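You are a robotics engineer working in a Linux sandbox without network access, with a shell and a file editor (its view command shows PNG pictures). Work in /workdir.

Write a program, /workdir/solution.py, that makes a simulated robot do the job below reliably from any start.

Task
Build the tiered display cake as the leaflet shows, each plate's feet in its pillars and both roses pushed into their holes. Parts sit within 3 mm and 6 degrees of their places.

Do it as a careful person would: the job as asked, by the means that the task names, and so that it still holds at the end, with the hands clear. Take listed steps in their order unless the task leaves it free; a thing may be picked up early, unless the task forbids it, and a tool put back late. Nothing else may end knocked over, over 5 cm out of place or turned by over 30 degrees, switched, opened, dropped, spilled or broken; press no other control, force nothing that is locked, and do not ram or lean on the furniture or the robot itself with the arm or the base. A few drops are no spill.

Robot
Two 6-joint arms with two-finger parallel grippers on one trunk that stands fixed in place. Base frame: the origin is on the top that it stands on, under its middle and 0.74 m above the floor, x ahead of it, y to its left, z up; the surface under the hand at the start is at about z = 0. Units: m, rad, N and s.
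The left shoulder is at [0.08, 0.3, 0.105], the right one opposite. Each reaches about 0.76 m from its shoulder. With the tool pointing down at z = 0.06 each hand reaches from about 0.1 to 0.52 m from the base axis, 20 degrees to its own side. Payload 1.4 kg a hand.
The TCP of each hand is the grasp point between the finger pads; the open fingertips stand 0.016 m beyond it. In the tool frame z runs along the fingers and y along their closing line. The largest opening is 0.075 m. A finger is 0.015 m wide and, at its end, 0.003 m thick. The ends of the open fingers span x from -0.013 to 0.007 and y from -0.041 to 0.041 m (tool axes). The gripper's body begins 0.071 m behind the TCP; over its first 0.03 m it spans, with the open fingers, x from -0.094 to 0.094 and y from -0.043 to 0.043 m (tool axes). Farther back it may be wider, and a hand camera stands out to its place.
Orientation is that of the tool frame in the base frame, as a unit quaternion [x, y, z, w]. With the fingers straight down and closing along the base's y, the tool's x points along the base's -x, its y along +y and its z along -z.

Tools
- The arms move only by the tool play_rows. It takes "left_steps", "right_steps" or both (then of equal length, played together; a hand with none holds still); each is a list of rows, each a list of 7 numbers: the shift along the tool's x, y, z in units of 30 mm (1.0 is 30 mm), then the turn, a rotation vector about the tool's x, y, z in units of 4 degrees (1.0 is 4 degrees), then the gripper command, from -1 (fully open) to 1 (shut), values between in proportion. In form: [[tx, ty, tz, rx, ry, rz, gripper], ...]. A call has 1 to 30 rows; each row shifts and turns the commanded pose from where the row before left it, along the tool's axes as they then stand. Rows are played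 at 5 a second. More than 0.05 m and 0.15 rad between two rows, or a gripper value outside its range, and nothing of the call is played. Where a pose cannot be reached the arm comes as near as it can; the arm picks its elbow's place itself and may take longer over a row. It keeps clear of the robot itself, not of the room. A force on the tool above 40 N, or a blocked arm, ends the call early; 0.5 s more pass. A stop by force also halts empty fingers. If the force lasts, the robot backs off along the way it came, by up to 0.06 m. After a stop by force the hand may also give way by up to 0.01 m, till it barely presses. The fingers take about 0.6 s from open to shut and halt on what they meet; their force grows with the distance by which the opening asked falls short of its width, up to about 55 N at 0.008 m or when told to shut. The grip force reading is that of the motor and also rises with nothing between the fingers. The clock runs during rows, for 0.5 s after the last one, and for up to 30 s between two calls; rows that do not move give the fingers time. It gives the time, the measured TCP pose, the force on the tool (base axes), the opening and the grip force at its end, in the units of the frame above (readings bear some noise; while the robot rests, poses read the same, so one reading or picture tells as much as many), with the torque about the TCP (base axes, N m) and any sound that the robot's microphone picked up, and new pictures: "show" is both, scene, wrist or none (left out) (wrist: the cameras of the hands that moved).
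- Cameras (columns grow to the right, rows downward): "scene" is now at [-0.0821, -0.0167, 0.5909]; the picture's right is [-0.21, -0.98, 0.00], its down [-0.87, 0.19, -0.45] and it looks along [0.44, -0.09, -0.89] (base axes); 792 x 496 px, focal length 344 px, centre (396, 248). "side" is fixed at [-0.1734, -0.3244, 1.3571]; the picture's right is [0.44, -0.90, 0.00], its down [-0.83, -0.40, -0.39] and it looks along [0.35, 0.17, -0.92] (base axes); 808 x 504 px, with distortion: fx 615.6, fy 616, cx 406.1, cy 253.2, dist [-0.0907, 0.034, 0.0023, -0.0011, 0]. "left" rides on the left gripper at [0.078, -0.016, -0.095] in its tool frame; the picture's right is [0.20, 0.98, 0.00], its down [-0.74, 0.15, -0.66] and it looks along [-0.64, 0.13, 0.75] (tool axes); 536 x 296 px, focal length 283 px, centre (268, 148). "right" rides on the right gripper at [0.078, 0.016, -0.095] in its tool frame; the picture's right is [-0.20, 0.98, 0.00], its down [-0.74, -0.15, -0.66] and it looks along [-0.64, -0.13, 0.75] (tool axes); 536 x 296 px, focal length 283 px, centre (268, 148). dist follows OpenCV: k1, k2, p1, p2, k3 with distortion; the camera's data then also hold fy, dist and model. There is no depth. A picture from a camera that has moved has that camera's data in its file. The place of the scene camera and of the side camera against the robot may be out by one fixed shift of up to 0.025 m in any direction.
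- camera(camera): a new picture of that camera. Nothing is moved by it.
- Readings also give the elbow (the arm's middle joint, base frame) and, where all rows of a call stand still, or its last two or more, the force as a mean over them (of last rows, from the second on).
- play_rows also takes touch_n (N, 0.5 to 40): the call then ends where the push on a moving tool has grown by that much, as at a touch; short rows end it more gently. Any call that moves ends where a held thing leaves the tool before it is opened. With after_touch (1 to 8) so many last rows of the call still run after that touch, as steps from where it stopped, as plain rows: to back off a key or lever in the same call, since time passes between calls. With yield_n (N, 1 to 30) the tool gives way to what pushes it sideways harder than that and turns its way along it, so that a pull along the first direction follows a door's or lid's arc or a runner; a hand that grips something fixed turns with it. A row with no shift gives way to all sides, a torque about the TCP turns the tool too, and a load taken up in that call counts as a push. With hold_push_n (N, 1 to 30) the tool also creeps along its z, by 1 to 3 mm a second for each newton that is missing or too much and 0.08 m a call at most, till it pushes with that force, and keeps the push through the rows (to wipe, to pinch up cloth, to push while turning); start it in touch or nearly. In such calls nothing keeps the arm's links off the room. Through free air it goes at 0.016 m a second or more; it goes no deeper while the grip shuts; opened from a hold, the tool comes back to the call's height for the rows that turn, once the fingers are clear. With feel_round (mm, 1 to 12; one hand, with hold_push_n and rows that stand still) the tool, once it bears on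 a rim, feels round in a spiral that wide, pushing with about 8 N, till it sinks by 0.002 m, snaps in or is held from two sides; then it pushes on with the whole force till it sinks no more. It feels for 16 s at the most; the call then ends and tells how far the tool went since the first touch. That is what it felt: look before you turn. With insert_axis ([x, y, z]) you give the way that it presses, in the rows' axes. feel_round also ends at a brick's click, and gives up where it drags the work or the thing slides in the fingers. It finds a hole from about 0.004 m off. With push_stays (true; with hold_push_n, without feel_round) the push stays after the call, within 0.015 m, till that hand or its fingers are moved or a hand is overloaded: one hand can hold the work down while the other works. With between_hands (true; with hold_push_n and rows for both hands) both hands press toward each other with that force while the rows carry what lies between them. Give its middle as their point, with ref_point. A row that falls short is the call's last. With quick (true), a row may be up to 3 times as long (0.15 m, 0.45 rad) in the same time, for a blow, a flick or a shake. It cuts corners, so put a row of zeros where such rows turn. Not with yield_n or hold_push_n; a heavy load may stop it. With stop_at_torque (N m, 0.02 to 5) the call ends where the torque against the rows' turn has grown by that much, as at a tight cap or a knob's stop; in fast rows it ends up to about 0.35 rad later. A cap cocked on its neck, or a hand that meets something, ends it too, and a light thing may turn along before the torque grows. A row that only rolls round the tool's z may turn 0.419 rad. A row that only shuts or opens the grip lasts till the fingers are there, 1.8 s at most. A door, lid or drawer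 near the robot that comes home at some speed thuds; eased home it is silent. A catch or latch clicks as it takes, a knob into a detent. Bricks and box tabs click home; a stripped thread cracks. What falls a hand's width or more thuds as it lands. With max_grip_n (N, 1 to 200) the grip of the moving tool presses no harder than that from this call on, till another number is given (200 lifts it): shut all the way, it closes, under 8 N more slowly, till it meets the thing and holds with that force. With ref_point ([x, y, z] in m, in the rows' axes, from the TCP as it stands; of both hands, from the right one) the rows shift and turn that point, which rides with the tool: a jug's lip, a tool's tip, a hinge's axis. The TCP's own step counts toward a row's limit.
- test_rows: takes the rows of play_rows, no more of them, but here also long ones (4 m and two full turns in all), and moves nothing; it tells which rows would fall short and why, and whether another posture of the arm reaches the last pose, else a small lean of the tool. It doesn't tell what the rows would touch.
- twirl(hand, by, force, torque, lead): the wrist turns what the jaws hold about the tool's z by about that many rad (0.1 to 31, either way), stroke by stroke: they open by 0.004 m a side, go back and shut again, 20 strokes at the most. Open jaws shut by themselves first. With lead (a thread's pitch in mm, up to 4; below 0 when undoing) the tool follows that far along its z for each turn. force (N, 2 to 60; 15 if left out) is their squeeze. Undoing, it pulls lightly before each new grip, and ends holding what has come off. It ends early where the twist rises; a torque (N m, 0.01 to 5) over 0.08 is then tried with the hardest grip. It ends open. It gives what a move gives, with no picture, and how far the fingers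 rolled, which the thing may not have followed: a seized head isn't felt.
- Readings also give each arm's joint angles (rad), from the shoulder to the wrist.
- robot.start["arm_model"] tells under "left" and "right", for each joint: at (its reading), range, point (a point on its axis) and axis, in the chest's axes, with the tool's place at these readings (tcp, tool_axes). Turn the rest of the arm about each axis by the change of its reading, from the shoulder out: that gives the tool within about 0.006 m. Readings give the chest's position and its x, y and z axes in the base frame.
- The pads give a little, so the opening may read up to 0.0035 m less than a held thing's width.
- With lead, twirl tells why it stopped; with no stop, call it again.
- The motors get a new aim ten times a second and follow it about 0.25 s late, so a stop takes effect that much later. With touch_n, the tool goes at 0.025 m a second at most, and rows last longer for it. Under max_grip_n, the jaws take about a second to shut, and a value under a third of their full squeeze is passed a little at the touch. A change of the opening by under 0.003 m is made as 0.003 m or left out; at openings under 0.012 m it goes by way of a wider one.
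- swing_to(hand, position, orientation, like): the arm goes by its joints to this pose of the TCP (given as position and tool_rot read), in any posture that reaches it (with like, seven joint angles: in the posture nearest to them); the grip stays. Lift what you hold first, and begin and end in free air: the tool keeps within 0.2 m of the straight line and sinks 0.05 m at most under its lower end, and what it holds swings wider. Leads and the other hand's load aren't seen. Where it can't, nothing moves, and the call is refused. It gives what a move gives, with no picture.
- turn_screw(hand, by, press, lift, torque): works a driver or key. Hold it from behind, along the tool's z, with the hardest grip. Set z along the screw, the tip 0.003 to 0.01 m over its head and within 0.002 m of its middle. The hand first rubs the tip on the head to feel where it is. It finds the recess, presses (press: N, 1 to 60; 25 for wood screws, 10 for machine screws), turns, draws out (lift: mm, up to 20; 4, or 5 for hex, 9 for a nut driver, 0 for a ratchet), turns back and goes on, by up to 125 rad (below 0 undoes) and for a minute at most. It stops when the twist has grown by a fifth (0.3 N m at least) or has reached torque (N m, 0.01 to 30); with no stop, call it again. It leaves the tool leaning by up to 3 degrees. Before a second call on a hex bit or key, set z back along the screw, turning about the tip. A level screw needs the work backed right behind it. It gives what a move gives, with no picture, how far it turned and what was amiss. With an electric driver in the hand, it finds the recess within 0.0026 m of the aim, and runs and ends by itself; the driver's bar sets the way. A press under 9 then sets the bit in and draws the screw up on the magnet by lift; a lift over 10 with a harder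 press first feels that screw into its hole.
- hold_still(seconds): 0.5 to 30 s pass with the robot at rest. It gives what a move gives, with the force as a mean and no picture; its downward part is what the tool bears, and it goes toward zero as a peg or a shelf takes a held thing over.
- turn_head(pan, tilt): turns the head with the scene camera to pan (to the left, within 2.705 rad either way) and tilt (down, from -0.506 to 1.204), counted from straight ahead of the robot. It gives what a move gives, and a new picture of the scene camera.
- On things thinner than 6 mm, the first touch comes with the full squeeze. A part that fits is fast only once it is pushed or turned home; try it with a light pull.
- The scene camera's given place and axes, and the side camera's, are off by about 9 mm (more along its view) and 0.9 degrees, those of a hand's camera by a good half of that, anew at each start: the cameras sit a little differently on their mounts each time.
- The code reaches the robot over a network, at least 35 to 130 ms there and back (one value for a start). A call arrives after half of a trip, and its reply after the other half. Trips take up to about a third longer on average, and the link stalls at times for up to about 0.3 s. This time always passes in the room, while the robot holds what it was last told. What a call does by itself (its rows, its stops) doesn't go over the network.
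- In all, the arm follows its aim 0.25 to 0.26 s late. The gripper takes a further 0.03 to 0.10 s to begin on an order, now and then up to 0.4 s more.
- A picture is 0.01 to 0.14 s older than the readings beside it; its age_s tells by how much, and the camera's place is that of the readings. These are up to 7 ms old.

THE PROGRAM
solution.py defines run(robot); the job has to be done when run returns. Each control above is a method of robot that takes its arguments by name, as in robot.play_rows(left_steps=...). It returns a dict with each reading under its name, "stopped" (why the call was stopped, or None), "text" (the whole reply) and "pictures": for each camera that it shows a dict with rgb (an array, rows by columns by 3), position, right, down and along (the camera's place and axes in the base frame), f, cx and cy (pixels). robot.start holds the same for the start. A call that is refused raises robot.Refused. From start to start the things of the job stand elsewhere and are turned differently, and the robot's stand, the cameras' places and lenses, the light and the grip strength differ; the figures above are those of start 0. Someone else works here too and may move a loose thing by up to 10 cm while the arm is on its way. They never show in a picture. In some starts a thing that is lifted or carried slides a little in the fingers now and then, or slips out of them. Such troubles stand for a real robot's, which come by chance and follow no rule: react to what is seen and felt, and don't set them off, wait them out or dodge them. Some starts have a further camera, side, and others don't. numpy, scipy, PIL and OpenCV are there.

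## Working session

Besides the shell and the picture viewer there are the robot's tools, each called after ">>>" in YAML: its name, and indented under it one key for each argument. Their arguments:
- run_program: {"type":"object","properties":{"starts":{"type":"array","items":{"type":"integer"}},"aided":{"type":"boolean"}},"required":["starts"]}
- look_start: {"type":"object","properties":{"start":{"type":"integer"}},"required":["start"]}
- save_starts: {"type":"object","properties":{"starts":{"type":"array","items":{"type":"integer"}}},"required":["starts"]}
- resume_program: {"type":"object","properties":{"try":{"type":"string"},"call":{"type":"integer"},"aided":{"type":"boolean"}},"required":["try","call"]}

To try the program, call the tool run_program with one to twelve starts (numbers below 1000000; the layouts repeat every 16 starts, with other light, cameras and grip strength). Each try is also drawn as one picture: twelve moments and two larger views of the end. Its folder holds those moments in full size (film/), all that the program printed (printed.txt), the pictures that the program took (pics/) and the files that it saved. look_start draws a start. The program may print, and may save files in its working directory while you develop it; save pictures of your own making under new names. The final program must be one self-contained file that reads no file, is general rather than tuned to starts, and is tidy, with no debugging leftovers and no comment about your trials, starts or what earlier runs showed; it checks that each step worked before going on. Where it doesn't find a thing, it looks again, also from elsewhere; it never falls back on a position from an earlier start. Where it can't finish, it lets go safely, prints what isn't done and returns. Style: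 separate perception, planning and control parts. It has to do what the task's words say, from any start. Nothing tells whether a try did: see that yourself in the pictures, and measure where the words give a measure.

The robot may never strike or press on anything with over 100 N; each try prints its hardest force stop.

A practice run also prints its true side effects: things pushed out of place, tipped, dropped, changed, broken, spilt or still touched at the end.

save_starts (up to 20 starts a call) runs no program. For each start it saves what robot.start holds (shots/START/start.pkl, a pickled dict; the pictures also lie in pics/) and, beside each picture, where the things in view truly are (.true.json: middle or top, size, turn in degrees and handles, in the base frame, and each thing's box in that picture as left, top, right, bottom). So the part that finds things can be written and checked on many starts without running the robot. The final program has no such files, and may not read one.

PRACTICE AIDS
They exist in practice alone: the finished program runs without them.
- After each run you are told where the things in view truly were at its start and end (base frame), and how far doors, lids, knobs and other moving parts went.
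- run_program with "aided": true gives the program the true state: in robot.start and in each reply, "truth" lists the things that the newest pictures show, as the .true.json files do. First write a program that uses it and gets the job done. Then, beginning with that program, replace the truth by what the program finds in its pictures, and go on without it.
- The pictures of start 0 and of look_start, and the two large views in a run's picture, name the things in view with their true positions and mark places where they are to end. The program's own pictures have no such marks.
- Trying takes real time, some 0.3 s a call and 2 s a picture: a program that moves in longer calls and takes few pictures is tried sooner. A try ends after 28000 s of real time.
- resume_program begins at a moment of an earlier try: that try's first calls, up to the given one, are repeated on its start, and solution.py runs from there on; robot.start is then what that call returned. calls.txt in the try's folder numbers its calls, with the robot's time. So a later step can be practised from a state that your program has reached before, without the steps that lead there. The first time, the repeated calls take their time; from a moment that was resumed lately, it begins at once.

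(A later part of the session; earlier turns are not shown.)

```bash
cd /workdir && wc -l src/*.py && cat src/j_job.py
```

```text
   244 src/a_geometry.py
   214 src/b_shapes.py
   241 src/c_view.py
   165 src/d_find.py
   111 src/e_calibrate.py
   170 src/f_space.py
   315 src/g_plan.py
   230 src/h_control.py
   314 src/i_scene.py
   413 src/j_job.py
  2417 total


@dataclass(eq=False)
class Step:
    """One part, the tier that carries it, and its place on that tier."""
    name: str
    shape: Turned
    base: Turned
    place: np.ndarray


TOLERANCE = np.array([3 * MM, 3 * MM, 6 * DEG])
FAR_FIRST = [3, 0, 2, 1]
LEAFLET_STEPS = [
    Step("pink rose", ROSE, BOTTOM, BOTTOM.holes[4]),
    *(Step("tall pillar", TALL, BOTTOM, hole) for hole in BOTTOM.holes[FAR_FIRST]),
    Step("middle tier", MIDDLE, BOTTOM, UP * (BOTTOM.top + TALL.top)),
    *(Step("short pillar", SHORT, MIDDLE, hole) for hole in MIDDLE.holes[FAR_FIRST]),
    Step("top tier", TOP, MIDDLE, UP * (MIDDLE.top + SHORT.top)),
    Step("red rose", ROSE, TOP, TOP.holes[0])]


class Fitting:
    """Carries out one step: takes the part, brings it over its seat, sets it in and checks it."""

    ATTEMPTS = 16

    def __init__(self, bench, number):
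        self.bench, self.rig, self.step = bench, bench.rig, LEAFLET_STEPS[number]
        self.name, self.shape, self.is_tier = self.step.name, self.step.shape, self.step.shape in STANDS
        self.wanted = [step.name for step in LEAFLET_STEPS[number:] if step.shape not in STANDS]
        self.first_on_base = LEAFLET_STEPS[number - 1].shape is self.step.base
        self.last_known, self.attempts = bench.tiers.get(self.shape), iter(range(self.ATTEMPTS))
        self.released = self.fallen = self.seat_in_doubt = False
        self.passed_over, self.base_missed, self.pushes, self.cameras = 0, 0, 0, []

    @property
    def base(self):
        return self.bench.tiers[self.step.base]

    @property
    def seat(self):
        return self.base.frame @ shift(self.step.place)

    def miss(self, part):
        """How a part is off its seat: the distance across, the height and the angle."""
        way = gap(seated_pose(part, self.seat), part.frame)
        return np.array([norm(way[:2]), way[2], norm(way[3:])])

    @property
    def limits(self):
        """The miss that is let pass: less than the tolerance, as long as another try may do better."""
        if self.shape is ROSE:
            return TOLERANCE * np.minimum(np.array([0.8, 0.4, 0.75]) + 0.2 * max(self.pushes - 1, 0), 1.0)
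        return TOLERANCE * [0.8, 0.8, 0.35 if self.is_tier else 0.75]

    def is_stuck_in(self, part):
        """Whether a rose's stem may be in its tight hole, so that lifting the rose would lift the tier."""
        tip = part.at(UP * self.shape.bottom) - self.seat[:3, 3]
        return self.shape is ROSE and norm(tip[:2]) < 3.5 * MM and tip[2] < 2.5 * MM and self.miss(part)[2] < 20 * DEG

    @property
    def stuck(self):
        """Whether the pictures plainly showed a rose part of the way in its hole."""
        return bool(self.last_known) and self.last_known.score > 0.4 and self.is_stuck_in(self.last_known)

    def space_for(self, hand, width, load=None):
        model, other = self.rig.arm(hand).model, self.rig.arm(other_hand(hand)).model
        return Space(model, self.bench.besides(self.last_known), bulk_of(other, parked(other)), width, load)

    def delivery(self):
        seat = nearest_turn(self.seat, self.last_known.frame) if self.is_tier else self.seat
        return Delivery(self.shape, seat, self.space_for)

    def carry_out(self):
        """True once the part sits in its place; False if the tier of the step before has to be checked again."""
        for arm in self.rig.arms:
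            arm.model.shunned.clear()
        self.bench.futile = []
        for attempt in self.attempts:
            self.bench.unrest = min(0.7 * attempt, 2.0)
            step_back = self.first_on_base and self.base_missed > 1
            try:
                self.recover(afresh=step_back or attempt % 4 == 3)
                if step_back:
                    self.base_missed = 0
                    return False
                if not self.released:
                    self.deliver()
                self.check()
                return True
            except self.rig.mishaps as setback:
                print(f"{self.name}: {setback}")
                note("SETBACK", setback, '' if isinstance(setback, Setback) else traceback.format_exc())  #D
        raise Setback(f"the {self.name} could not be put in place")

    def deliver(self):
        arm = next((arm for arm in self.rig.arms if arm.load), None) or self.pick()
        if not self.is_stuck_in(arm.held):
            arm = self.bring(arm)
            self.line_up(arm)
        self.push_home(arm)

    # ---- After a setback ----

    def recover(self, afresh=False):
        """Opens the hands that hold nothing, draws the hands back, and notes where a part was lost."""
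        for arm in self.rig.arms:
            other = self.rig.other(arm)
            if arm.load and not arm.holds and not other.holds:
                self.last_known, self.fallen, self.cameras = arm.held, True, []
                self.released = (self.miss(arm.held)[:2] < [0.01, 0.06]).all()
            if arm.load and (other.holds or not arm.holds or self.is_stuck_in(arm.held)):
                if self.is_stuck_in(arm.held):
                    self.last_known, self.released = arm.held, True
                arm.open(released_width(arm.load))
            with suppress(Blocked):
                arm.withdraw()
            if arm.load and afresh and not self.is_tier:
                self.set_down(arm)
        if self.seat_in_doubt:
            self.seat_in_doubt, self.cameras = False, []
            self.bench.follow_cake()

    def set_down(self, arm):
        """Lays a small part on the table; rests a tier on its stand or else on its pillars."""
        if self.is_tier:
            rests = self.bench.furniture[STANDS[self.shape]].frame @ pose(turn(2, np.arange(0, 90, 10) * DEG))
            moves = (Delivery(self.shape, rest, self.space_for).seating(arm.hand, arm.load)
                     for rest in [*rests, self.seat])
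            move = next(filter(None, moves), None)
        else:
            move = setting_down(self.space_for(arm.hand, arm.width, arm.load), arm.hand)
        if not move:
            raise Setback("there is no way to put it down")
        self.approach(move).glide(move.tool, 0.004)
        self.last_known = self.bench.remember(arm.held)
        self.let_go(arm, arm.tool[:3, :3] @ leaving(arm.load) if self.is_tier else move.away)

    # ---- Taking the part ----

    def find(self):
        bench, clues = self.bench, CLUES_ON_CAKE.get(self.shape)
        if self.is_tier:
            return bench.locate_tier(self.last_known)
        if self.stuck:
            return self.last_known, []
        if self.fallen:
            spot = self.last_known.centre - UP * backdrop(self.last_known.centre, DOWN, bench.fixtures)[0]
            view = bench.look_down(spot, (0.24, 0.28))
            bench.take_stock(view, 0.45, clues if bench.on_a_tier(self.last_known) else CLUES)
        known = sum(part.name == self.name for part in bench.loose)
        if known < (self.wanted.count(self.name) if self.fallen or self.passed_over else 1):
            bench.search([name for name in self.wanted if name == self.name], clues)
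        self.fallen = False
        return bench.locate(self.name, self.passed_over)

    def approach(self, move, share=1.0):
        arm = self.rig.arm(move.hand)
        if not arm.load:
            arm.open(move.opening)
        self.bench.go(arm, arm.model.solve(move.before(share)))
        arm.settle(move.before(share), 1.5 * MM)
        arm.way_out = move.before(share)
        return arm

    def close_on(self, arm, move, part):
        with suppress(Blocked):
            arm.reach(move.before(0.5), tolerance=1.2 * MM)
            arm.reach(move.tool, tolerance=1 * MM)
        if norm(gap(arm.tool, move.tool)[:3]) > 5 * MM:
            raise Blocked(f"the {arm.hand} hand cannot get to it")
        note("closing", gap(arm.tool, move.tool) * ([1e3] * 3 + [57.3] * 3))  #D
        arm.grip(200 if self.is_tier or self.pushes else 30)
        load = part.moved(inverse(arm.tool))
        arm.load = load if self.is_tier else between_pads(load)
        note("gripped", arm.width)  #D
        if not 0.35 * held_width(load) < arm.width < held_width(load) + 6 * MM:
            arm.model.shunned.append(arm.q)
            arm.open(move.opening)
            raise Setback(f"the {arm.hand} hand did not get hold of it")

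    def pick(self):
        bench = self.bench
        part, views = self.find()
        self.last_known = part
        move = self.delivery().picking(part)
        if not move:
            self.passed_over += 1
            raise Setback("no hand can take it where it lies")
        note("pick", move.hand, move.cost, move.opening, move.tool[:3, 2], (inverse(move.tool) @ part.frame)[:3, 2:].T.ravel())  #D
        arm = self.approach(move)
        view, others = bench.look(None if self.is_tier else arm), bench.besides(part)
        seen = fit(part, [view.doubted(3 * MM) if self.is_tier else view] + views, resting_belief(part), others)
        score = fit(seen, [view], near(seen.frame, (2 if self.is_tier else 0.5) * MM, 1 * DEG), others, (3, 2)).score
        note("hover", seen, score, true_near(seen.centre), view=view, things=[seen], others=others)  #D
        if Outline(seen, view, others).share > 0.2 and (score < 0.3 or norm(seen.centre - part.centre) > 7 * MM):
            part.score = 0.0
            raise Setback("it is no longer where it was")
        if not self.is_tier and not self.stuck:
            move.tool = seen.frame @ inverse(part.frame) @ move.tool
            part = bench.remember(seen, part)
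        self.close_on(arm, move, part)
        bench.forget(part)
        if self.is_tier:
            bench.loose = [other for other in bench.loose if self.shape.distance(part.local(other.centre)) > 0.01]
            arm.bear(WEIGHTS[self.shape])
            arm.way_out = shift(0.025 * UP) @ move.tool
            arm.reach(arm.way_out, 0.004, tolerance=2 * MM)
        elif not self.is_stuck_in(part):
            arm.withdraw()
        return arm

    # ---- Bringing it to its seat ----

    def study_load(self, arm, views):
        """Finds how the part lies in the hand, and tells whether the views show it."""
        if not arm.holds:
            raise Setback(f"it slipped out of the {arm.hand} hand")
        seen = find_held(arm.held, arm.tool, views, self.bench.things)
        note("held", seen, gap(arm.held.frame, seen.frame) * ([1e3] * 3 + [57.3] * 3), true_near(seen.centre), seen.scores.round(2), view=views, things=[seen], others=self.bench.things)  #D
        from_outside = [norm(view.eye - (arm.tool @ arm.model.mount)[:3, 3]) > 0.02 for view in views]
        shown = seen.score > 0.25 and not (seen.scores[from_outside] < 0.25).all()
        if shown:
            arm.load = seen.moved(inverse(arm.tool))
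        return shown

    def study_over_seat(self, arm, views):
        anchored = [self.bench.anchored(view, self.base) for view in views]
        if not any(anchored):
            self.seat_in_doubt, self.base_missed = True, self.base_missed + 1
            raise Setback(f"the {TIER_NAMES[self.step.base]} is not seen where it was")
        if not self.study_load(arm, [exact or view.doubted() for exact, view in zip(anchored, views)]):
            raise Setback("the pictures do not show how it lies in the hand")

    def bring(self, arm):
        """Gets the part over its seat, in the sight of the other hand; gives the arm that then holds it."""
        delivery = self.delivery()
        for _ in range(8):
            move, planned = delivery.onward(arm.hand, arm.load), arm.load
            if not move:
                break
            note("onward", move.hand, move.cost, move.offer is not None, move.tool[:3, 2], move.tool[:3, 3])  #D
            if move.offer is not None:
                arm = self.hand_over(arm, move)
                continue
            self.approach(move)
            self.study_over_seat(arm, self.views_of_load(arm))
            if as_planned(planned, arm.load):
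                return arm
        raise Setback("there is no way to its seat")

    def views_of_load(self, arm):
        """Pictures of the held part from different sides. The cameras that took the last ones stay there."""
        held, observer = arm.held, self.rig.other(arm)
        views = [] if self.is_tier else [self.bench.look(arm)]
        self.cameras, wanted = [None] + [arm] * len(views), inspections(held)
        telling = [view for view in views if self.shape is not ROSE and view.frame[2, 2] < -0.3]
        for target, ranges, elevations, sights, keep_low in wanted[len(telling):]:
            with suppress(Blocked):
                views.append(self.bench.watch(target, ranges, elevations, sights,
                                              view_dislike(held, keep_low, telling, self.bench.tiers)))
                telling.append(views[-1])
                self.cameras[0] = observer
        return views if self.cameras[0] else views + [self.bench.look()]

    def hand_over(self, giver, move):
        self.bench.go(giver, giver.model.solve(move.offer))
        giver.settle(move.offer, 1.5 * MM)
        planned = giver.load.moved(move.offer)
        views = [view.doubted() for view in self.views_of_load(giver)]
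        if not self.study_load(giver, views):
            giver.model.shunned.append(giver.q)
            raise Setback("the pictures do not show how it lies in the hand")
        if not as_planned(planned, giver.held):
            return giver
        grasp = inverse(planned.frame) @ move.tool
        move.tool = giver.held.frame @ grasp
        taker, offered = self.approach(move, 1.3), giver.held
        self.study_load(giver, [self.bench.look(taker), self.bench.look(giver).doubted()])
        if not as_planned(offered, giver.held):
            return giver
        move.tool = giver.held.frame @ grasp
        self.close_on(taker, move, giver.held)
        if self.is_tier:
            taker.bear(giver.weight)
        taker.way_out = None
        self.let_go(giver, giver.tool[:3, :3] @ leaving(giver.load) * 1.3)
        return taker

    @staticmethod
    def let_go(arm, away):
        was_loaded, spot = arm.weight, arm.tool
        if was_loaded:
            arm.bear(0.0)
        arm.way_out = shift(away) @ spot
        arm.open(released_width(arm.load))
        if was_loaded:
            arm.settle(spot, 3 * MM)
        arm.withdraw()

    # ---- Setting it in ----

    def tool_over_seat(self, arm, height=0.0):
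        return shift(height * UP) @ seated_pose(arm.held, self.seat) @ inverse(arm.load.frame)

    def hover(self, arm, clear, tolerance=0.7 * MM):
        """Brings the tip of the peg, or the feet, to some height over the seat."""
        def entered():
            return self.is_stuck_in(arm.held)

        if not entered():
            arm.reach(self.tool_over_seat(arm, clear - self.shape.bottom), 0.004, until=entered,
                      point=arm.load.at(UP * self.shape.bottom), tolerance=tolerance * np.array([1, 1, 3]))

    def line_up(self, arm):
        """Aims the part at its seat until the pictures show it right over it."""
        clear = (8 if self.shape is ROSE else 4) * MM
        self.hover(arm, clear + 6 * MM, 1.4 * MM)
        for _ in range(3):
            self.hover(arm, clear)
            if self.is_stuck_in(arm.held):
                return
            expected = arm.held.centre
            self.study_over_seat(arm, [self.bench.look(camera) for camera in self.cameras])
            if norm(arm.held.centre - expected) > 2.5 * MM:
                self.study_over_seat(arm, self.views_of_load(arm))
            aside, askew = norm((arm.held.at(UP * self.shape.bottom) - self.seat[:3, 3])[:2]), self.miss(arm.held)[2]
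            note("aimed", aside * 1e3, askew * 57.3)  #D
            if aside < 1.3 * MM and askew < (1.2 if self.is_tier else 2.5) * DEG:
                break
        if self.shape is ROSE:
            self.hover(arm, 4 * MM)

    def push_home(self, arm):
        """Lowers the part into its seat, pushes until it sinks no further, and lets go."""
        home, depth = self.tool_over_seat(arm), -self.shape.bottom
        arm.way_out = self.tool_over_seat(arm, 0.035)
        arm.glide(home, 0.003)
        heights = [np.inf, self.miss(arm.held)[1]]
        note("lowered", heights[-1], gap(arm.tool, home) * ([1e3] * 3 + [57.3] * 3))  #D
        for force in (4, 8, 12, 16, 20, 24, 28, 32) if self.shape is ROSE else (2, 4, 6):
            at_rest = self.shape is not ROSE or force > 16 + 8 * self.pushes and heights[-2] - heights[-1] < 1 * MM
            missed_hole = force > 8 and heights[-1] > depth - 2 * MM
            if missed_hole or at_rest and heights[-1] < 1 * MM or heights[-1] < -2.5 * MM:
                break
            arm.press(home, force)
            heights.append(self.miss(arm.held)[1])
            note("pressed", force, heights[-1], gap(arm.tool, home) * ([1e3] * 3 + [57.3] * 3))  #D
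        if heights[-1] > 0.55 * depth:
            self.seat_in_doubt = True
            raise Setback("it does not go into its seat")
        arm.press(arm.tool, arm.weight)
        self.last_known, self.released = arm.held, True
        self.pushes += self.shape is ROSE
        if self.step.base is TOP:
            self.straighten_cake(arm)
        self.let_go(arm, arm.tool[:3, :3] @ leaving(arm.load) if self.is_tier else 0.035 * UP)

    def straighten_cake(self, arm):
        """The pillars have some play, so a push may leave the cake leaning. Sets it upright by the held part."""
        tier, others = self.base, self.bench.besides(self.base) + [arm.held]
        for _ in range(3):
            views = [self.bench.look(camera) for camera in self.cameras] or self.views_of_load(arm)
            seen = fit(tier, [view.doubted() for view in views],
                       near(tier.frame, [3 * MM, 3 * MM, 0.5 * MM], 0.3 * DEG), others)
            lean = (seen.centre - tier.centre) * [1, 1, 0]
            note("lean", lean * 1e3, seen.score, true_near(seen.centre), view=views, things=[seen], others=others)  #D
            if seen.score < 0.4 or not 1.2 * MM < norm(lean) < 5 * MM:
                break
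            arm.reach(shift(-lean) @ arm.tool, tolerance=0.5 * MM)

    def check(self):
        """Makes sure that the part sits in its seat; in doubt, by pictures from further sides."""
        bench = self.bench
        placed = replace(self.last_known, frame=seated_pose(self.last_known, self.seat))
        self.last_known = bench.remember(placed, self.last_known)
        views, self.cameras = [bench.look(camera) for camera in self.cameras], []
        for further in range(3):
            if further or not views:
                target, ranges, elevations, sights, keep_low = inspections(placed)[0]
                views.append(bench.watch(target, ranges, elevations, sights[sights[:, 2] >= self.seat[2, 3] - 1 * MM],
                                         view_dislike(placed, keep_low, views, bench.tiers), [placed]))
            seen = fit(placed, [bench.anchored(view, self.base) or view.doubted() for view in views],
                       near(placed.frame, 2 * MM, 3 * DEG), bench.besides(placed), (8, 5, 3, 2))
            note("check", seen, self.miss(seen) * [1e3, 1e3, 57.3], true_near(seen.centre), seen.scores.round(2), view=views, things=[seen], others=bench.besides(placed))  #D
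            if seen.score > 0.33 and (np.abs(self.miss(seen)) < self.limits).all():
                return bench.build_in(placed)
        self.last_known, self.released, self.fallen = bench.remember(seen, placed), False, True
        raise Setback("it does not sit in its place")


def run(robot):
    bench, fittings, done = Bench(Rig(robot)), [], 0
    bench, done = restore(bench, done)  #D
    try:
        if bench.head is None:  #D
         bench.explore()
         bench.search([step.name for step in LEAFLET_STEPS if step.shape not in STANDS])
        fittings = [Fitting(bench, number) for number in range(len(LEAFLET_STEPS))]
        for earlier in fittings[:done]: earlier.released = True  #D
        while done < len(fittings):
            checkpoint(bench, done, LEAFLET_STEPS[done].name)  #D
            done += 1 if fittings[done].carry_out() else -1
    except bench.rig.mishaps as failure:
        print(f"Giving up: {failure}. Not in place: {', '.join(step.name for step in LEAFLET_STEPS[done:])}.")
    for arm in sorted(bench.rig.arms, key=lambda arm: not arm.holds):
        with suppress(*bench.rig.mishaps):
            if arm.load:
                fittings[done].recover()
            if arm.holds:
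                fittings[done].set_down(arm)
            bench.park(arm)
```

```bash
cd /workdir && cat src/i_scene.py src/g_plan.py
```

```text
# ======================================================================================
# The job
# ======================================================================================

class Bench:
    """Keeps track of what is where, by taking the cameras to where they see it."""

    SCAN = np.c_[tuple(grid([0.42, 0.17], [0.42, 0.2, -0.02, -0.24, -0.46], [0.0]))]

    def __init__(self, rig):
        self.rig = rig
        self.calibration = Calibration([arm.model for arm in rig.arms], [arm.read_pose for arm in rig.arms])
        self.tiers, self.furniture = {}, {}
        self.loose, self.seated = [], []
        self.floor, self.head = 0.135, None
        self.unrest, self.random, self.futile = 0, np.random.default_rng(0), []

    @property
    def fixtures(self):
        return list(self.tiers.values()) + list(self.furniture.values()) + self.seated

    @property
    def things(self):
        return self.fixtures + self.loose

    def besides(self, *ignored):
        return [thing for thing in self.things if thing not in ignored]

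    def forget(self, part):
        self.loose = [other for other in self.loose if other is not part]
        self.tiers.pop(part.shape, None)

    def remember(self, part, instead_of=None):
        self.forget(instead_of or part)
        if part.shape in TIER_NAMES:
            self.tiers[part.shape] = part
        else:
            self.loose.append(part)
        return part

    def build_in(self, part):
        if part.shape not in TIER_NAMES:
            self.forget(part)
            self.seated.append(part)

    # ---- Getting about ----

    def space(self, arm):
        other = self.rig.other(arm)
        return Space(arm.model, self.things, bulk_of(other.model, other.q, other.width, other.load),
                     arm.width, arm.load, self.floor)

    def go(self, arm, q):
        """Takes an arm to a posture. The other arm makes way if it has to and can."""
        if not np.isfinite(q).all():
            raise Blocked(f"the {arm.hand} arm does not reach that far")
        other, pace = self.rig.other(arm), 0.012 if arm.weight else 0.03
        if other.load or not self.space(arm).crowded(q):
            with suppress(Blocked):
                return arm.travel(self.space(arm), q, pace)
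        try:
            self.park(arm if other.load else other)
            return arm.travel(self.space(arm), q, pace)
        except Blocked:
            arm.model.shunned.append(q)
            raise

    def park(self, arm):
        if effort(arm.q, parked(arm.model)) > 0.05:
            arm.travel(self.space(arm), parked(arm.model))

    def park_both(self):
        for arm in self.rig.arms:
            self.park(arm)

    def look(self, arm=None):
        return self.rig.look(arm) if arm else self.rig.look().placed(self.head)

    def lookouts(self, arm, target, ranges, elevations, sights, dislike, others):
        """Postures from which an arm's camera sees a target, each with its cost and the share of sights hidden."""
        other = self.rig.other(arm)
        beside = other.model, other.q if other.load else parked(other.model), other.width
        space = Space(arm.model, self.things,
                      bulk_of(*beside, other.load, (0, 0.035) if other.load else (0,)), floor=self.floor)
        postures, cameras = viewpoints(space, target, ranges, elevations, asides=(-22, 0, 22))
        outward = cameras[:, :3, 3] - target
        cost = (0.3 * effort(postures, arm.q) + 4 * norm(outward)
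                + dislike(unit(outward)) + 0.3 * stretch(arm.model, postures)
                + 8 * (1 + (unit(outward) * cameras[:, :3, 2]).sum(1)))
        cost += self.unrest * unit(outward) @ unit(self.random.normal(size=3))
        cost += sum(3 * ramp(norm(cameras[:, :3, 3] - eye), 0.15, 0.03)
                    for spot, eye in self.futile if norm(spot - target) < 0.04)
        for n in np.argsort(cost)[:150]:
            bodies = Bulk([(arm.model, postures[n], WIDEST), beside])
            hidden = 1 - View(arm.first_picture, cameras[n], bodies).shows(sights, others).mean()
            if hidden < 0.7:
                yield cost[n] + 4 * hidden, arm, postures[n]
            if not hidden:
                break

    def watch(self, target, ranges, elevations, sights=None, dislike=lambda outward: 0, ignored=()):
        """Takes a picture of a target with an empty hand, from the handiest place that has a clear sight of it."""
        sights, arms = target[None] if sights is None else sights, [arm for arm in self.rig.arms if not arm.load]
        for places in ((ranges, elevations), ((0.2, 0.26, 0.33, 0.4), (8, 20, 35, 50, 65))):
            choices = [choice for arm in arms
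                       for choice in self.lookouts(arm, target, *places, sights, dislike, self.besides(*ignored))]
            if choices:
                _, arm, q = min(choices, key=lambda choice: choice[0])
                self.go(arm, q)
                arm.open()
                return self.look(arm)
        raise Blocked("no camera can get a sight of the place")

    def look_down(self, spot, ranges, ignored=None):
        sights = spot + ring(np.repeat([0, 0.025], [3, 6]), 0, np.arange(9))
        return self.watch(spot, ranges, (45, 58, 70), sights, lambda outward: -4 * outward[:, 2],
                          ignored or self.things)

    # ---- Getting to know the place ----

    def explore(self):
        """Finds the large things and calibrates both arms by them; begins anew if that goes wrong."""
        for arm in self.rig.arms:
            arm.anchor()
        for self.unrest, pan in enumerate((0.0, 0.0, 0.5, -0.5)):
            self.calibration.reset()
            try:
                if self.unrest:
                    self.park_both()
                    self.rig.turn_head(pan)
                self.overview()
                self.calibration.mark(self.tiers[BOTTOM])
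                self.park(self.rig.left)
                for arm in self.rig.arms:
                    self.park(self.rig.other(arm))
                    self.survey(arm, BOTTOM, 10, (0.2, 0.26, 0.32))
                self.find_tiers()
                note("calibrated", list(self.tiers.values()))  #D
                self.park_both()
                self.overview(self.tiers[BOTTOM])
                self.floor = 0.075
                return
            except self.rig.mishaps as setback:
                print(f"looking round: {setback}")
                note("SETBACK", setback, '' if isinstance(setback, Setback) else traceback.format_exc())  #D
        raise Setback("the tiers could not be found")

    def overview(self, cake=None):
        """Finds the bottom tier, the leaflet and the rack from the head, and the head's true pose by that tier."""
        view = self.rig.look()
        seen = find_fixture(BOTTOM, view, QUARTER, unsure=0.012)
        if not seen or seen.score < 0.5:
            raise Setback("the bottom tier is not in sight")
        cake = cake or self.remember(replace(seen, frame=levelled(seen.frame, 0.0)))
        view.frame = self.head = cake.frame @ inverse(nearest_turn(seen.frame, cake.frame)) @ view.frame
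        for shape, yaws, lean in ((LEAFLET, range(-30, 31, 6), LEAFLET_LEAN), (RACK, range(-90, 90, 10), 0)):
            found = find_fixture(shape, view, np.array(yaws) * DEG, lean=lean, others=[cake])
            if found and found.score > 0.4:
                self.furniture[shape] = found
        if RACK in self.furniture:
            self.furniture[BRACKETS[RACK]] = Thing(BRACKETS[RACK], self.furniture[RACK].frame)
        note("overview", seen, [t for t in self.furniture.values() if t.score])  #D

    def survey(self, arm, shape, count, ranges):
        """Calibrates an arm by pictures of a tier from many sides."""
        calibration, pictures, misfits = self.calibration, [], []
        postures, _ = viewpoints(self.space(arm), self.tiers[shape].at(UP * shape.top),
                                 ranges, (25, 40, 55, 70, 85), 0.04)
        for q in varied(postures[arm.model.slack(postures) > 0.15], count, arm.q):
            with suppress(Blocked):
                self.go(arm, q)
            view, others = self.look(arm), self.besides(self.tiers[shape])
            pictures.append(view.colour)
            reach = 0.06 if len(calibration.sightings[arm.model]) < 3 else 0.02
            guess = slide(self.tiers[shape], view, reach, others)
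            seen = fit(guess, [view], near(guess.frame, 0.02, 0.06), others, (12, 8, 5, 3, 2))
            if seen.score > 0.55:
                calibration.add(arm.model, arm.read_pose, arm.lag, view, seen)
                expected = view.placed(arm.model.mount).project(arm.model.fingertips(arm.width))
                tips = find_fingertips(pictures, expected) if len(pictures) > 4 else None
                if tips is not None:
                    calibration.tips[arm.model] = view, arm.width, tips
                misfits.append(calibration.solve())
                self.tiers.update(calibration.marks)
            note("cal", arm.hand, guess.score, seen.score, misfits[-1:], view=view, things=[seen])  #D
        if len(misfits) < count // 2 or misfits[-1] > 2.5:
            raise Setback(f"the {arm.hand} camera's pictures of the {TIER_NAMES[shape]} do not agree")

    def find_tiers(self):
        """Looks for the two tiers on their stands: beside the bottom tier first, then all over the table."""
        self.tiers = {BOTTOM: self.tiers[BOTTOM]}
        self.furniture = {shape: thing for shape, thing in self.furniture.items() if shape in (RACK, LEAFLET)}
        for spot in [self.tiers[BOTTOM].centre + [0.06, -0.25, 0.03], *self.SCAN[::-1]]:
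            missing = [shape for shape in STANDS if shape not in self.tiers]
            view = missing and self.look_down(spot, (0.3, 0.34))
            for shape in missing:
                yaws = QUARTER if shape is MIDDLE else [0.0]
                tier = find_fixture(shape, view, yaws, STAND_HEIGHT, others=self.fixtures)
                note("tier", tier, view=view, things=[tier])  #D
                if tier and tier.score > 0.5:
                    self.calibration.mark(self.remember(replace(tier, frame=levelled(tier.frame, STAND_HEIGHT))))
        if len(self.tiers) < 3:
            raise Setback("a tier is not in sight")
        for shape in STANDS:
            self.survey(self.rig.arms[int(self.tiers[shape].centre[1] < 0)], shape, 3, (0.19, 0.24))
        for shape in STANDS:
            self.furniture[STANDS[shape]] = Thing(STANDS[shape], self.tiers[shape].frame)
            self.furniture[BRACKETS[shape]] = Thing(BRACKETS[shape], shift(self.tiers[shape].centre * [1, 1, 0]))

    # ---- Finding parts ----

    def take_stock(self, view, farthest, clues=CLUES):
        """Replaces what is known of the loose parts by what a view shows of them."""
        found = find_parts(view, self.fixtures, farthest, clues)
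        note("stock", found, view=view, things=found, others=self.fixtures)  #D

        def outdated(part):
            in_sight = Outline(part, view, self.fixtures).share > 0.9 and norm(part.centre - view.eye) < farthest - 0.05
            return in_sight and (clues == CLUES_ON_CAKE[part.shape] or not self.on_a_tier(part)) or any(
                norm(part.centre - new.centre) < 0.02 and (new.shape is ROSE) == (part.shape is ROSE) for new in found)
        self.loose = [part for part in self.loose if not outdated(part)] + found
        return found

    def on_a_tier(self, part):
        return any(norm(tier.local(part.centre)[:2]) < tier.shape.radius + 0.01 for tier in self.tiers.values())

    def search(self, names, clues_on_cake=CLUES):
        """Looks over the table and the tiers, with the head and then with the hands, until these parts are known."""
        def all_known():
            return not Counter(names) - Counter(part.name for part in self.loose)

        self.park_both()
        self.take_stock(self.look(), 1.0)
        places = [(tier.at(UP * tier.shape.top), (0.22, 0.26), clues_on_cake) for tier in self.tiers.values()]
        for spot, ranges, clues in [(spot, (0.3, 0.34, 0.4), CLUES) for spot in self.SCAN] + places:
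            if all_known():
                break
            with suppress(Blocked):
                view = self.look_down(spot, ranges)
                self.take_stock(view, 0.5, clues)
                if not all_known():
                    self.futile.append((spot, view.eye))

    def locate(self, name, passed_over=0):
        """A loose part of this name, freshly seen from above and from the side, and those views."""
        def room_round(part):
            return self.on_a_tier(part) + min(other.shape.distance(other.local(part.centre))
                                              for other in self.besides(part))

        known = sorted((part for part in self.loose if part.name == name), key=room_round, reverse=True)
        if not known:
            raise Setback("it is nowhere in sight")
        part = known[passed_over % len(known)]
        for _ in range(3):
            above, spot = self.look_down(part.centre, (0.21, 0.25, 0.3), self.loose), part.centre
            self.forget(part)
            clues = CLUES_ON_CAKE[part.shape] if self.on_a_tier(part) else CLUES
            found = [part for part in self.take_stock(above, norm(above.eye - spot) + 0.13, clues) if part.name == name]
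            part = min(found, key=lambda part: norm(part.centre - spot), default=part)
            if found and norm(part.centre - spot) < 0.02:
                break
            self.futile.append((spot, above.eye))
        if not found:
            raise Setback("it is not where it was")
        aside = self.watch(part.centre, (0.16, 0.2, 0.25), (30, 42, 55), part.at(part.shape.spheres[0]),
                           lambda outward: outward @ (3 * unit(above.eye - part.centre) + [0.7, 0, 0]), [part])
        views, pixel = [above.doubted(), aside.doubted()], above.project(part.centre)
        seen = best([explain_patch(views, pixel, [part.shape], self.besides(part),
                                   levels_under(above, pixel, self.fixtures)),
                     fit(part, views, resting_belief(part), self.besides(part))])
        note("located", part, seen, true_near(seen.centre), view=views, things=[seen], others=self.besides(part))  #D
        if seen.score < 0.35 or (seen.scores < 0.22).any():
            self.futile.append((part.centre, views[np.argmin(seen.scores)].eye))
            raise Setback("two pictures of it do not agree")
        return self.remember(replace(seen, name=name), part), views

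    def locate_tier(self, rough):
        """A tier that is not yet built in, freshly seen, and the view of it. If it strayed, the head looks for it."""
        others = self.besides(self.tiers.get(rough.shape))
        for strayed in (False, True):
            if strayed:
                self.park_both()
                rough = find_tier(rough, self.look(), others)
            view = self.look_down(rough.centre, (0.22, 0.26, 0.3))
< truncated lines 287-363 >
...    + axis_holds((shape.top - 4 * MM) / 2, (-2, 0, depth), across, 0.5)
            + axis_holds(2 * MM, (-1, 0, depth), across, 1.5, can_seat=False)
            + [Hold(pose(turn(0, side * np.pi / 2), shape.middle) @ shift(-MM * np.array([aside, 0, depth])),
                    -0.035 * UP, 2 + abs(aside) / 4, can_seat=False) for side in (1, -1) for aside in (-4, 0, 4)])


@dataclass
class Move:
    """A planned pose of a hand, reached along a straight line from a posture a little way off."""
    cost: float
    hand: str
    tool: np.ndarray
    away: np.ndarray
    opening: float = WIDEST
    offer: np.ndarray = None    # in a handover, the pose of the hand that gives

    def before(self, share=1.0):
        return shift(share * self.away) @ self.tool


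def cheapest(moves):
    return min((move for move in moves if move and move.cost < 1e3), key=lambda move: move.cost, default=None)


def cramp(room):
    """A cost for having only this share of the gap that is wanted."""
    return np.where(room > -0.2, 4 * (1 - np.minimum(room, 1)) ** 2 + 10 * ramp(room, 0.3, -0.2), np.inf)


def stretch(model, q):
    """A cost for postures near the arm's limits. It grows each time that one like them proves blocked."""
    slack, blocked = model.slack(q), sum(ramp(norm(q - posture), 0.25, 0.0) for posture in model.shunned)
    return np.where(slack > 0.04, 2 * ramp(slack, 0.2, 0.04) + 4 * ramp(slack, 0.08, 0.04) + 6 * blocked, np.inf)


def touchiness(model, q):
    """A cost for postures in which a slight turn of the tool takes the wrist to its limits."""
    return 3 * ramp(model.slack(q) * np.cos(np.nan_to_num(q[..., 4])), 0.12, 0.03)


def strain(space, tools, away, shares=(0.0, 0.25, 0.5, 1.0)):
    """A cost for working at each tool pose and on the line away from it: 0 if roomy, infinite if impossible."""
    q = np.array([space.model.solve(shift(share * away) @ tools) for share in shares])
    cost = stretch(space.model, q).max(0)
    room = np.ones(cost.shape)
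    for postures in q:
        hopeful = np.isfinite(cost + cramp(room))
        room[hopeful] = np.minimum(room[hopeful], space.room(postures[hopeful]))
    return cost + cramp(room)


STIFFNESS = np.array([80.0, 80.0, 80.0, 10.0, 10.0, 10.0])


def yielding(model, q, point, force):
    """How far the soft joints give way when the tool exerts a force at a point."""
    return model.torques(q, point, force) / STIFFNESS


def other_hand(hand):
    return HANDS[1 - HANDS.index(hand)]


class Delivery:
    """Works out how a part gets to its seat: which hand takes it how, and whether it changes hands."""

    # What it costs to change hands, and to seat a tier facing another way than it did.
    HANDOVER, QUARTER_TURN = 4.0, 1.0

    def __init__(self, shape, seat, space_for):
        """space_for(hand, width, load) gives what a hand has to keep clear of."""
        self.shape, self.seat, self.space_for = shape, seat, space_for
        self.is_tier, self.width, self.holds = shape in STANDS, grip_width(shape), holds_for(shape)
        self.symmetries = pose(turn(2, np.arange(0, 360, 90 if self.is_tier else 10) * DEG))
        azimuths = pose(turn(2, np.arange(0, 360, 2 if self.is_tier else 10) * DEG))
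        self.grasps = np.array([azimuths @ hold.tool for hold in self.holds])
        self.backs = np.array([[hold.back] * len(azimuths) for hold in self.holds])
        self.dislikes = np.array([[hold.dislike] for hold in self.holds])
        self.direct, self.turned = {}, self.QUARTER_TURN * self.is_tier
        for hand in HANDS:
            cost = self.seating_costs(hand, seat @ self.grasps)
            cost[[not hold.can_seat for hold in self.holds]] = np.inf
            any_way = np.tile(cost.reshape(len(cost), len(self.symmetries), -1).min(1), len(self.symmetries))
            self.direct[hand] = np.minimum(cost, any_way + self.turned)

    def seating_costs(self, hand, tools):
        space = self.space_for(hand, released_width(Thing(self.shape, np.eye(4))))
        across = ramp(space.model.side * tools[..., 1, 2], -0.5, 0.6) * (0 if self.is_tier else 1.5)
        cost = strain(space, tools, 0.035 * UP) + across
        if self.is_tier:
            outward = unit((tools[..., :3, 3] - self.seat[:3, 3]) * [1, 1, 0])
            cost = np.maximum(cost, strain(space, tools, 0.032 * outward, (1.0,)))
        if self.shape is ROSE:
            q = np.nan_to_num(space.model.solve(tools))
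            pushing = yielding(space.model, q, self.seat[:3, 3], -20 * UP)
            cost += 10 * norm(pushing) + 3 * ramp(space.model.slack(q + pushing), 0.05, -0.05)
        return cost

    def prospects(self, hand, surcharge=0.0):
        """For each grasp by a hand, what the rest of the way to the seat would cost."""
        passed_on = min(self.direct[other_hand(hand)].min(), self.HANDOVER + self.direct[hand].min())
        return self.dislikes + np.minimum(self.direct[hand], passed_on + self.HANDOVER + surcharge)

    def seating(self, hand, load):
        """The best way round to bring the part, held as it is, down into its seat."""
        tools = self.seat @ self.symmetries @ inverse(load.frame)
        cost = self.seating_costs(hand, tools) + self.turned * (np.arange(len(tools)) > 0)
        return cheapest([Move(cost.min(), hand, tools[cost.argmin()], 0.035 * UP)])

    def onward(self, hand, load):
        """The next move for a part in a hand: into the seat, or over to the other hand."""
        direct = self.seating(hand, load)
        if direct and direct.cost < self.HANDOVER + 2 + self.direct[other_hand(hand)].min():
            return direct
        return cheapest([direct, self.handover(hand, load)])

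    def picking(self, part):
        """The best grasp on the part where it lies, with the rest of its way in mind."""
        frame = part.frame if self.is_tier else axis_frame(part.axis, part.frame[:3, 3])
        tools, options = frame @ self.grasps, []
        fingers, askew = tools[..., :3, 2], np.abs(tools[..., 2, 1])
        if self.is_tier:
            back, slant = (tools[..., :3, :3] @ self.backs[..., None])[..., 0], np.zeros(askew.shape)
            manners = [(22 * MM, back, 0.0), (14 * MM, back, 1.0)]
        else:
            slant = np.where((fingers[..., 2] < -0.2) & (askew < 0.36), 5 * askew + 1 + fingers[..., 2], np.inf)
            upward = 0.04 * unit(UP - fingers)
            manners = [(16 * MM, upward, 0.0), (7 * MM, upward, 1.5), (11 * MM, -0.04 * fingers, 1.0),
                       (11 * MM, upward * UP, 1.0)]
        widths = np.array([held_width(Thing(self.shape, inverse(hold.tool))) for hold in self.holds])
        for hand in HANDS:
            for spare, away, penalty in manners:
                cost, openings = slant + penalty, np.minimum(widths + spare, WIDEST)
                for opening in set(openings):
                    sound = np.isfinite(slant) & (openings == opening)[:, None]
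                    cost[sound] += strain(self.space_for(hand, opening), tools[sound], away[sound])
                total = cost + self.prospects(hand)
                options += [(total[h, a],
                             Move(cost[h, a] + self.holds[h].dislike, hand, tools[h, a], away[h, a], openings[h]))
                            for h, a in enumerate(total.argmin(1))]
        chosen = None
        for hoped, move in sorted(options, key=lambda option: option[0])[:12]:
            if hoped > (chosen.cost - 1 if chosen else 1e3):
                break
            onward = self.onward(move.hand, Thing(self.shape, inverse(move.tool) @ frame))
            if onward:
                chosen = cheapest([chosen, replace(move, cost=move.cost + onward.cost)])
        return chosen

    def second_grasps(self, giver, taker, load, opening, count=40):
        """The grasps that best leave room for the hand that already holds the part, and their costs."""
        hand_parts = giver.group > 3
        radii, wanted = giver.radii[hand_parts], np.where(giver.group[hand_parts] == 5, 2.5 * MM, 10 * MM)

        def spheres(model, width):
            return np.concatenate([model.links[-1][:, :3], model.finger_centres(width)])

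        def room_between(one, other):
            return ((distances(one, other) - radii - radii[:, None]) / (wanted + wanted[:, None])).min()

        tools = (load.frame @ self.grasps).reshape(-1, 4, 4)
        cost = self.prospects(HANDS[taker.side < 0], 3.0).ravel() + 3 * ramp(tools[:, 2, 2], -0.3, 0.5)
        hopeful = np.argsort(cost + np.random.default_rng(0).random(len(cost)))[:2500]
        tools, backs, room = tools[hopeful], self.backs.reshape(-1, 3)[hopeful], np.ones(len(hopeful))
        held = held_width(load)
        for given, taken, share in ((held, opening, 0.4), (held, opening, 0),
                                    (held, self.width, 0), (released_width(load), self.width, 0)):
            giving, taking = spheres(giver, given), apply(tools @ shift(share * backs), spheres(taker, taken))
            room = np.minimum(room, [room_between(centres, giving) for centres in taking])
        cost = self.HANDOVER + cost[hopeful] + cramp(2 * room - 1)
        best_ones = np.argsort(cost + np.random.default_rng(1).random(len(cost)))[:count]
        return tools[best_ones], backs[best_ones], cost[best_ones]

    def handover(self, hand, load):
        """Where a hand best offers the part, and how the other hand takes it there."""
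        opening = self.width + (22 if self.is_tier else 14) * MM
        giving, taking = self.space_for(hand, held_width(load), load), self.space_for(other_hand(hand), opening)
        grasps, backs, grasp_costs = self.second_grasps(giving.model, taking.model, load, opening)
        random, count = np.random.default_rng(0), 12000
        places = random.uniform([0.17, -0.3, 0.1], [0.45, 0.2, 0.33], (count, 3))
        turns = (turn(2, random.uniform(-np.pi, np.pi, count))
                 if self.is_tier else Rotation.random(count, random).as_matrix())
        offers = pose(turns, places) @ inverse(load.frame)
        over_cake = ramp(norm((places - self.seat[:3, 3])[:, :2]), 0.17 + self.shape.radius, 0.1)
        cost = stretch(giving.model, giving.model.solve(offers)) + 5 * (places[:, 2] - 0.1) + 1.5 * over_cake
        offers, cost = offers[np.isfinite(cost)], cost[np.isfinite(cost)]
        reaching = np.transpose([stretch(taking.model, taking.model.solve(offers @ grasp)) for grasp in grasps])
        cost = cost[:, None] + grasp_costs + reaching
        o, g = np.unravel_index(np.argsort(cost, axis=None)[:min(600, np.isfinite(cost).sum())], cost.shape)
        offers, tools, cost = offers[o], offers[o] @ grasps[g], cost[o, g]
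        away = (tools[:, :3, :3] @ backs[g, :, None])[..., 0]
        cost += touchiness(taking.model, taking.model.solve(tools)) * self.is_tier
        cost += (strain(taking, tools, away, (0, 1.3))
                 + strain(giving, offers, offers[:, :3, :3] @ leaving(load), (0, 1.3)))
        moves = []
        for n in np.argsort(cost)[:min(30, np.isfinite(cost).sum())]:
            a, b = (space.model.spheres(space.model.solve(tool[n]), opening)
                    for space, tool in ((giving, offers), (taking, tools)))
            radii, arm_parts = giving.model.radii, giving.model.group < 4
            apart = (distances(a, b) - radii - radii[:, None])[arm_parts | arm_parts[:, None]].min()
            moves.append(Move(cost[n] + cramp(apart / 0.02 - 0.7), other_hand(hand),
                              tools[n], away[n], opening, offers[n]))
        return cheapest(moves)


def setting_down(space, hand):
    """The best way to lay the small part that a hand holds on a free piece of the table."""
    spots = area_spots(0.06)
    room = np.min([thing.shape.distance(thing.local(spots + 0.01 * UP)) for thing in space.things], 0)
    remote = 5 * norm(spots - [0.25, 0, 0]) + 10 * ramp(room, 0.075, 0.04)
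    spots = spots[np.argsort(remote)[:8]]
    resting = np.array(list(resting_poses(space.load.shape, np.zeros(3), (30, 54, 90, 130))))
    spun = resting[::2, None] @ pose(turn(2, np.arange(0, 360, 30) * DEG)) @ inverse(space.load.frame)
    tools = (shift(spots)[:, None] @ spun[spun[..., 2, 2] < -0.2]).reshape(-1, 4, 4)
    steepness = np.abs((tools @ space.load.frame)[:, 2, 2])
    cost = (strain(Space(space.model, space.things, None, space.width + 10 * MM), tools, 0.04 * UP)
            + tools[:, 2, 2] + 3 * steepness)
    return cheapest([Move(cost.min(), hand, tools[cost.argmin()], 0.04 * UP)])


def seated_pose(part, seat):
    """The pose in the seat that takes the least turning of the part."""
    if part.shape in STANDS:
        return nearest_turn(seat, part.frame)
    tilt = np.arccos(np.clip(part.axis @ seat[:3, 2], -1, 1))
    return pose(rot(tilt * unit(np.cross(part.axis, seat[:3, 2]))) @ part.frame[:3, :3], seat[:3, 3])


def as_planned(planned, part):
    change = gap(planned.frame, part.frame)
    return norm(change[:3]) < 6 * MM and norm(change[3:]) < 7 * DEG


def inspections(part):
    """Two pictures that tell a part's pose: target, ranges, elevations, points to see, worth of a low camera."""
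    shape = part.shape
    if shape in STANDS:
        return [(part.at(-0.01 * UP), (0.2, 0.24, 0.28), (25, 35, 45), part.at(ring(shape.radius, 0, np.arange(6))), 0),
                (part.at(-0.02 * UP), (0.15, 0.18, 0.22, 0.26),
                 (-5, 0, 5, 10, 17, 25), part.at(shape.feet - 7 * MM * UP), 6)]
    if shape is ROSE:
        sights = part.at(np.r_[[shape.bottom * UP] * 3, ring(11 * MM, 0, np.arange(6))])
        return [(part.at(-6 * MM * UP), (0.15, 0.18, 0.22, 0.27), (0, 6, 12, 22, 35), sights, 6 * part.axis[2])] * 2
    sights = part.at(ring(shape.radius, np.linspace(shape.bottom - 0.01, shape.top, 12), 2.4 * np.arange(12)))
    return [(part.at(-6 * MM * UP), (0.15, 0.18, 0.22, 0.27), (12, 22, 35), sights, 0)] * 2


def view_dislike(part, keep_low, earlier, tiers):
    """A cost for each direction from a part to a camera. Best is a view across its axis that is unlike the
    earlier ones, has the room's clutter and glare behind it, and does not show petals against a ribbon."""
    petals = part.at(ring(15 * MM, np.linspace(0, ROSE.top, 6), 2.4 * np.arange(6))) if part.shape is ROSE else []

    def dislike(outward):
        alike = sum((outward @ unit(view.eye - part.centre)) ** 2 for view in earlier)
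        end_on = (outward @ part.axis) ** 2 * (part.shape not in STANDS)
        masked = sum(backdrop(petal, -outward, tiers.values())[1] == RIBBON for petal in petals)
        return keep_low * outward[:, 2] + 3 * alike + 3 * end_on + 0.5 * masked + 2 * ramp(outward[:, 0], -0.4, 0.6)
    return dislike


def released_width(load):
    return min(held_width(load) + (26 if load.shape in STANDS else 8) * MM, WIDEST)


def leaving(load):
    """The way, in tool axes, by which an opened hand gets clear of what it held."""
    return -0.028 * unit(load.frame[:3, 3] * [1, 0, 1]) if load.shape in STANDS else -0.035 * UP
```

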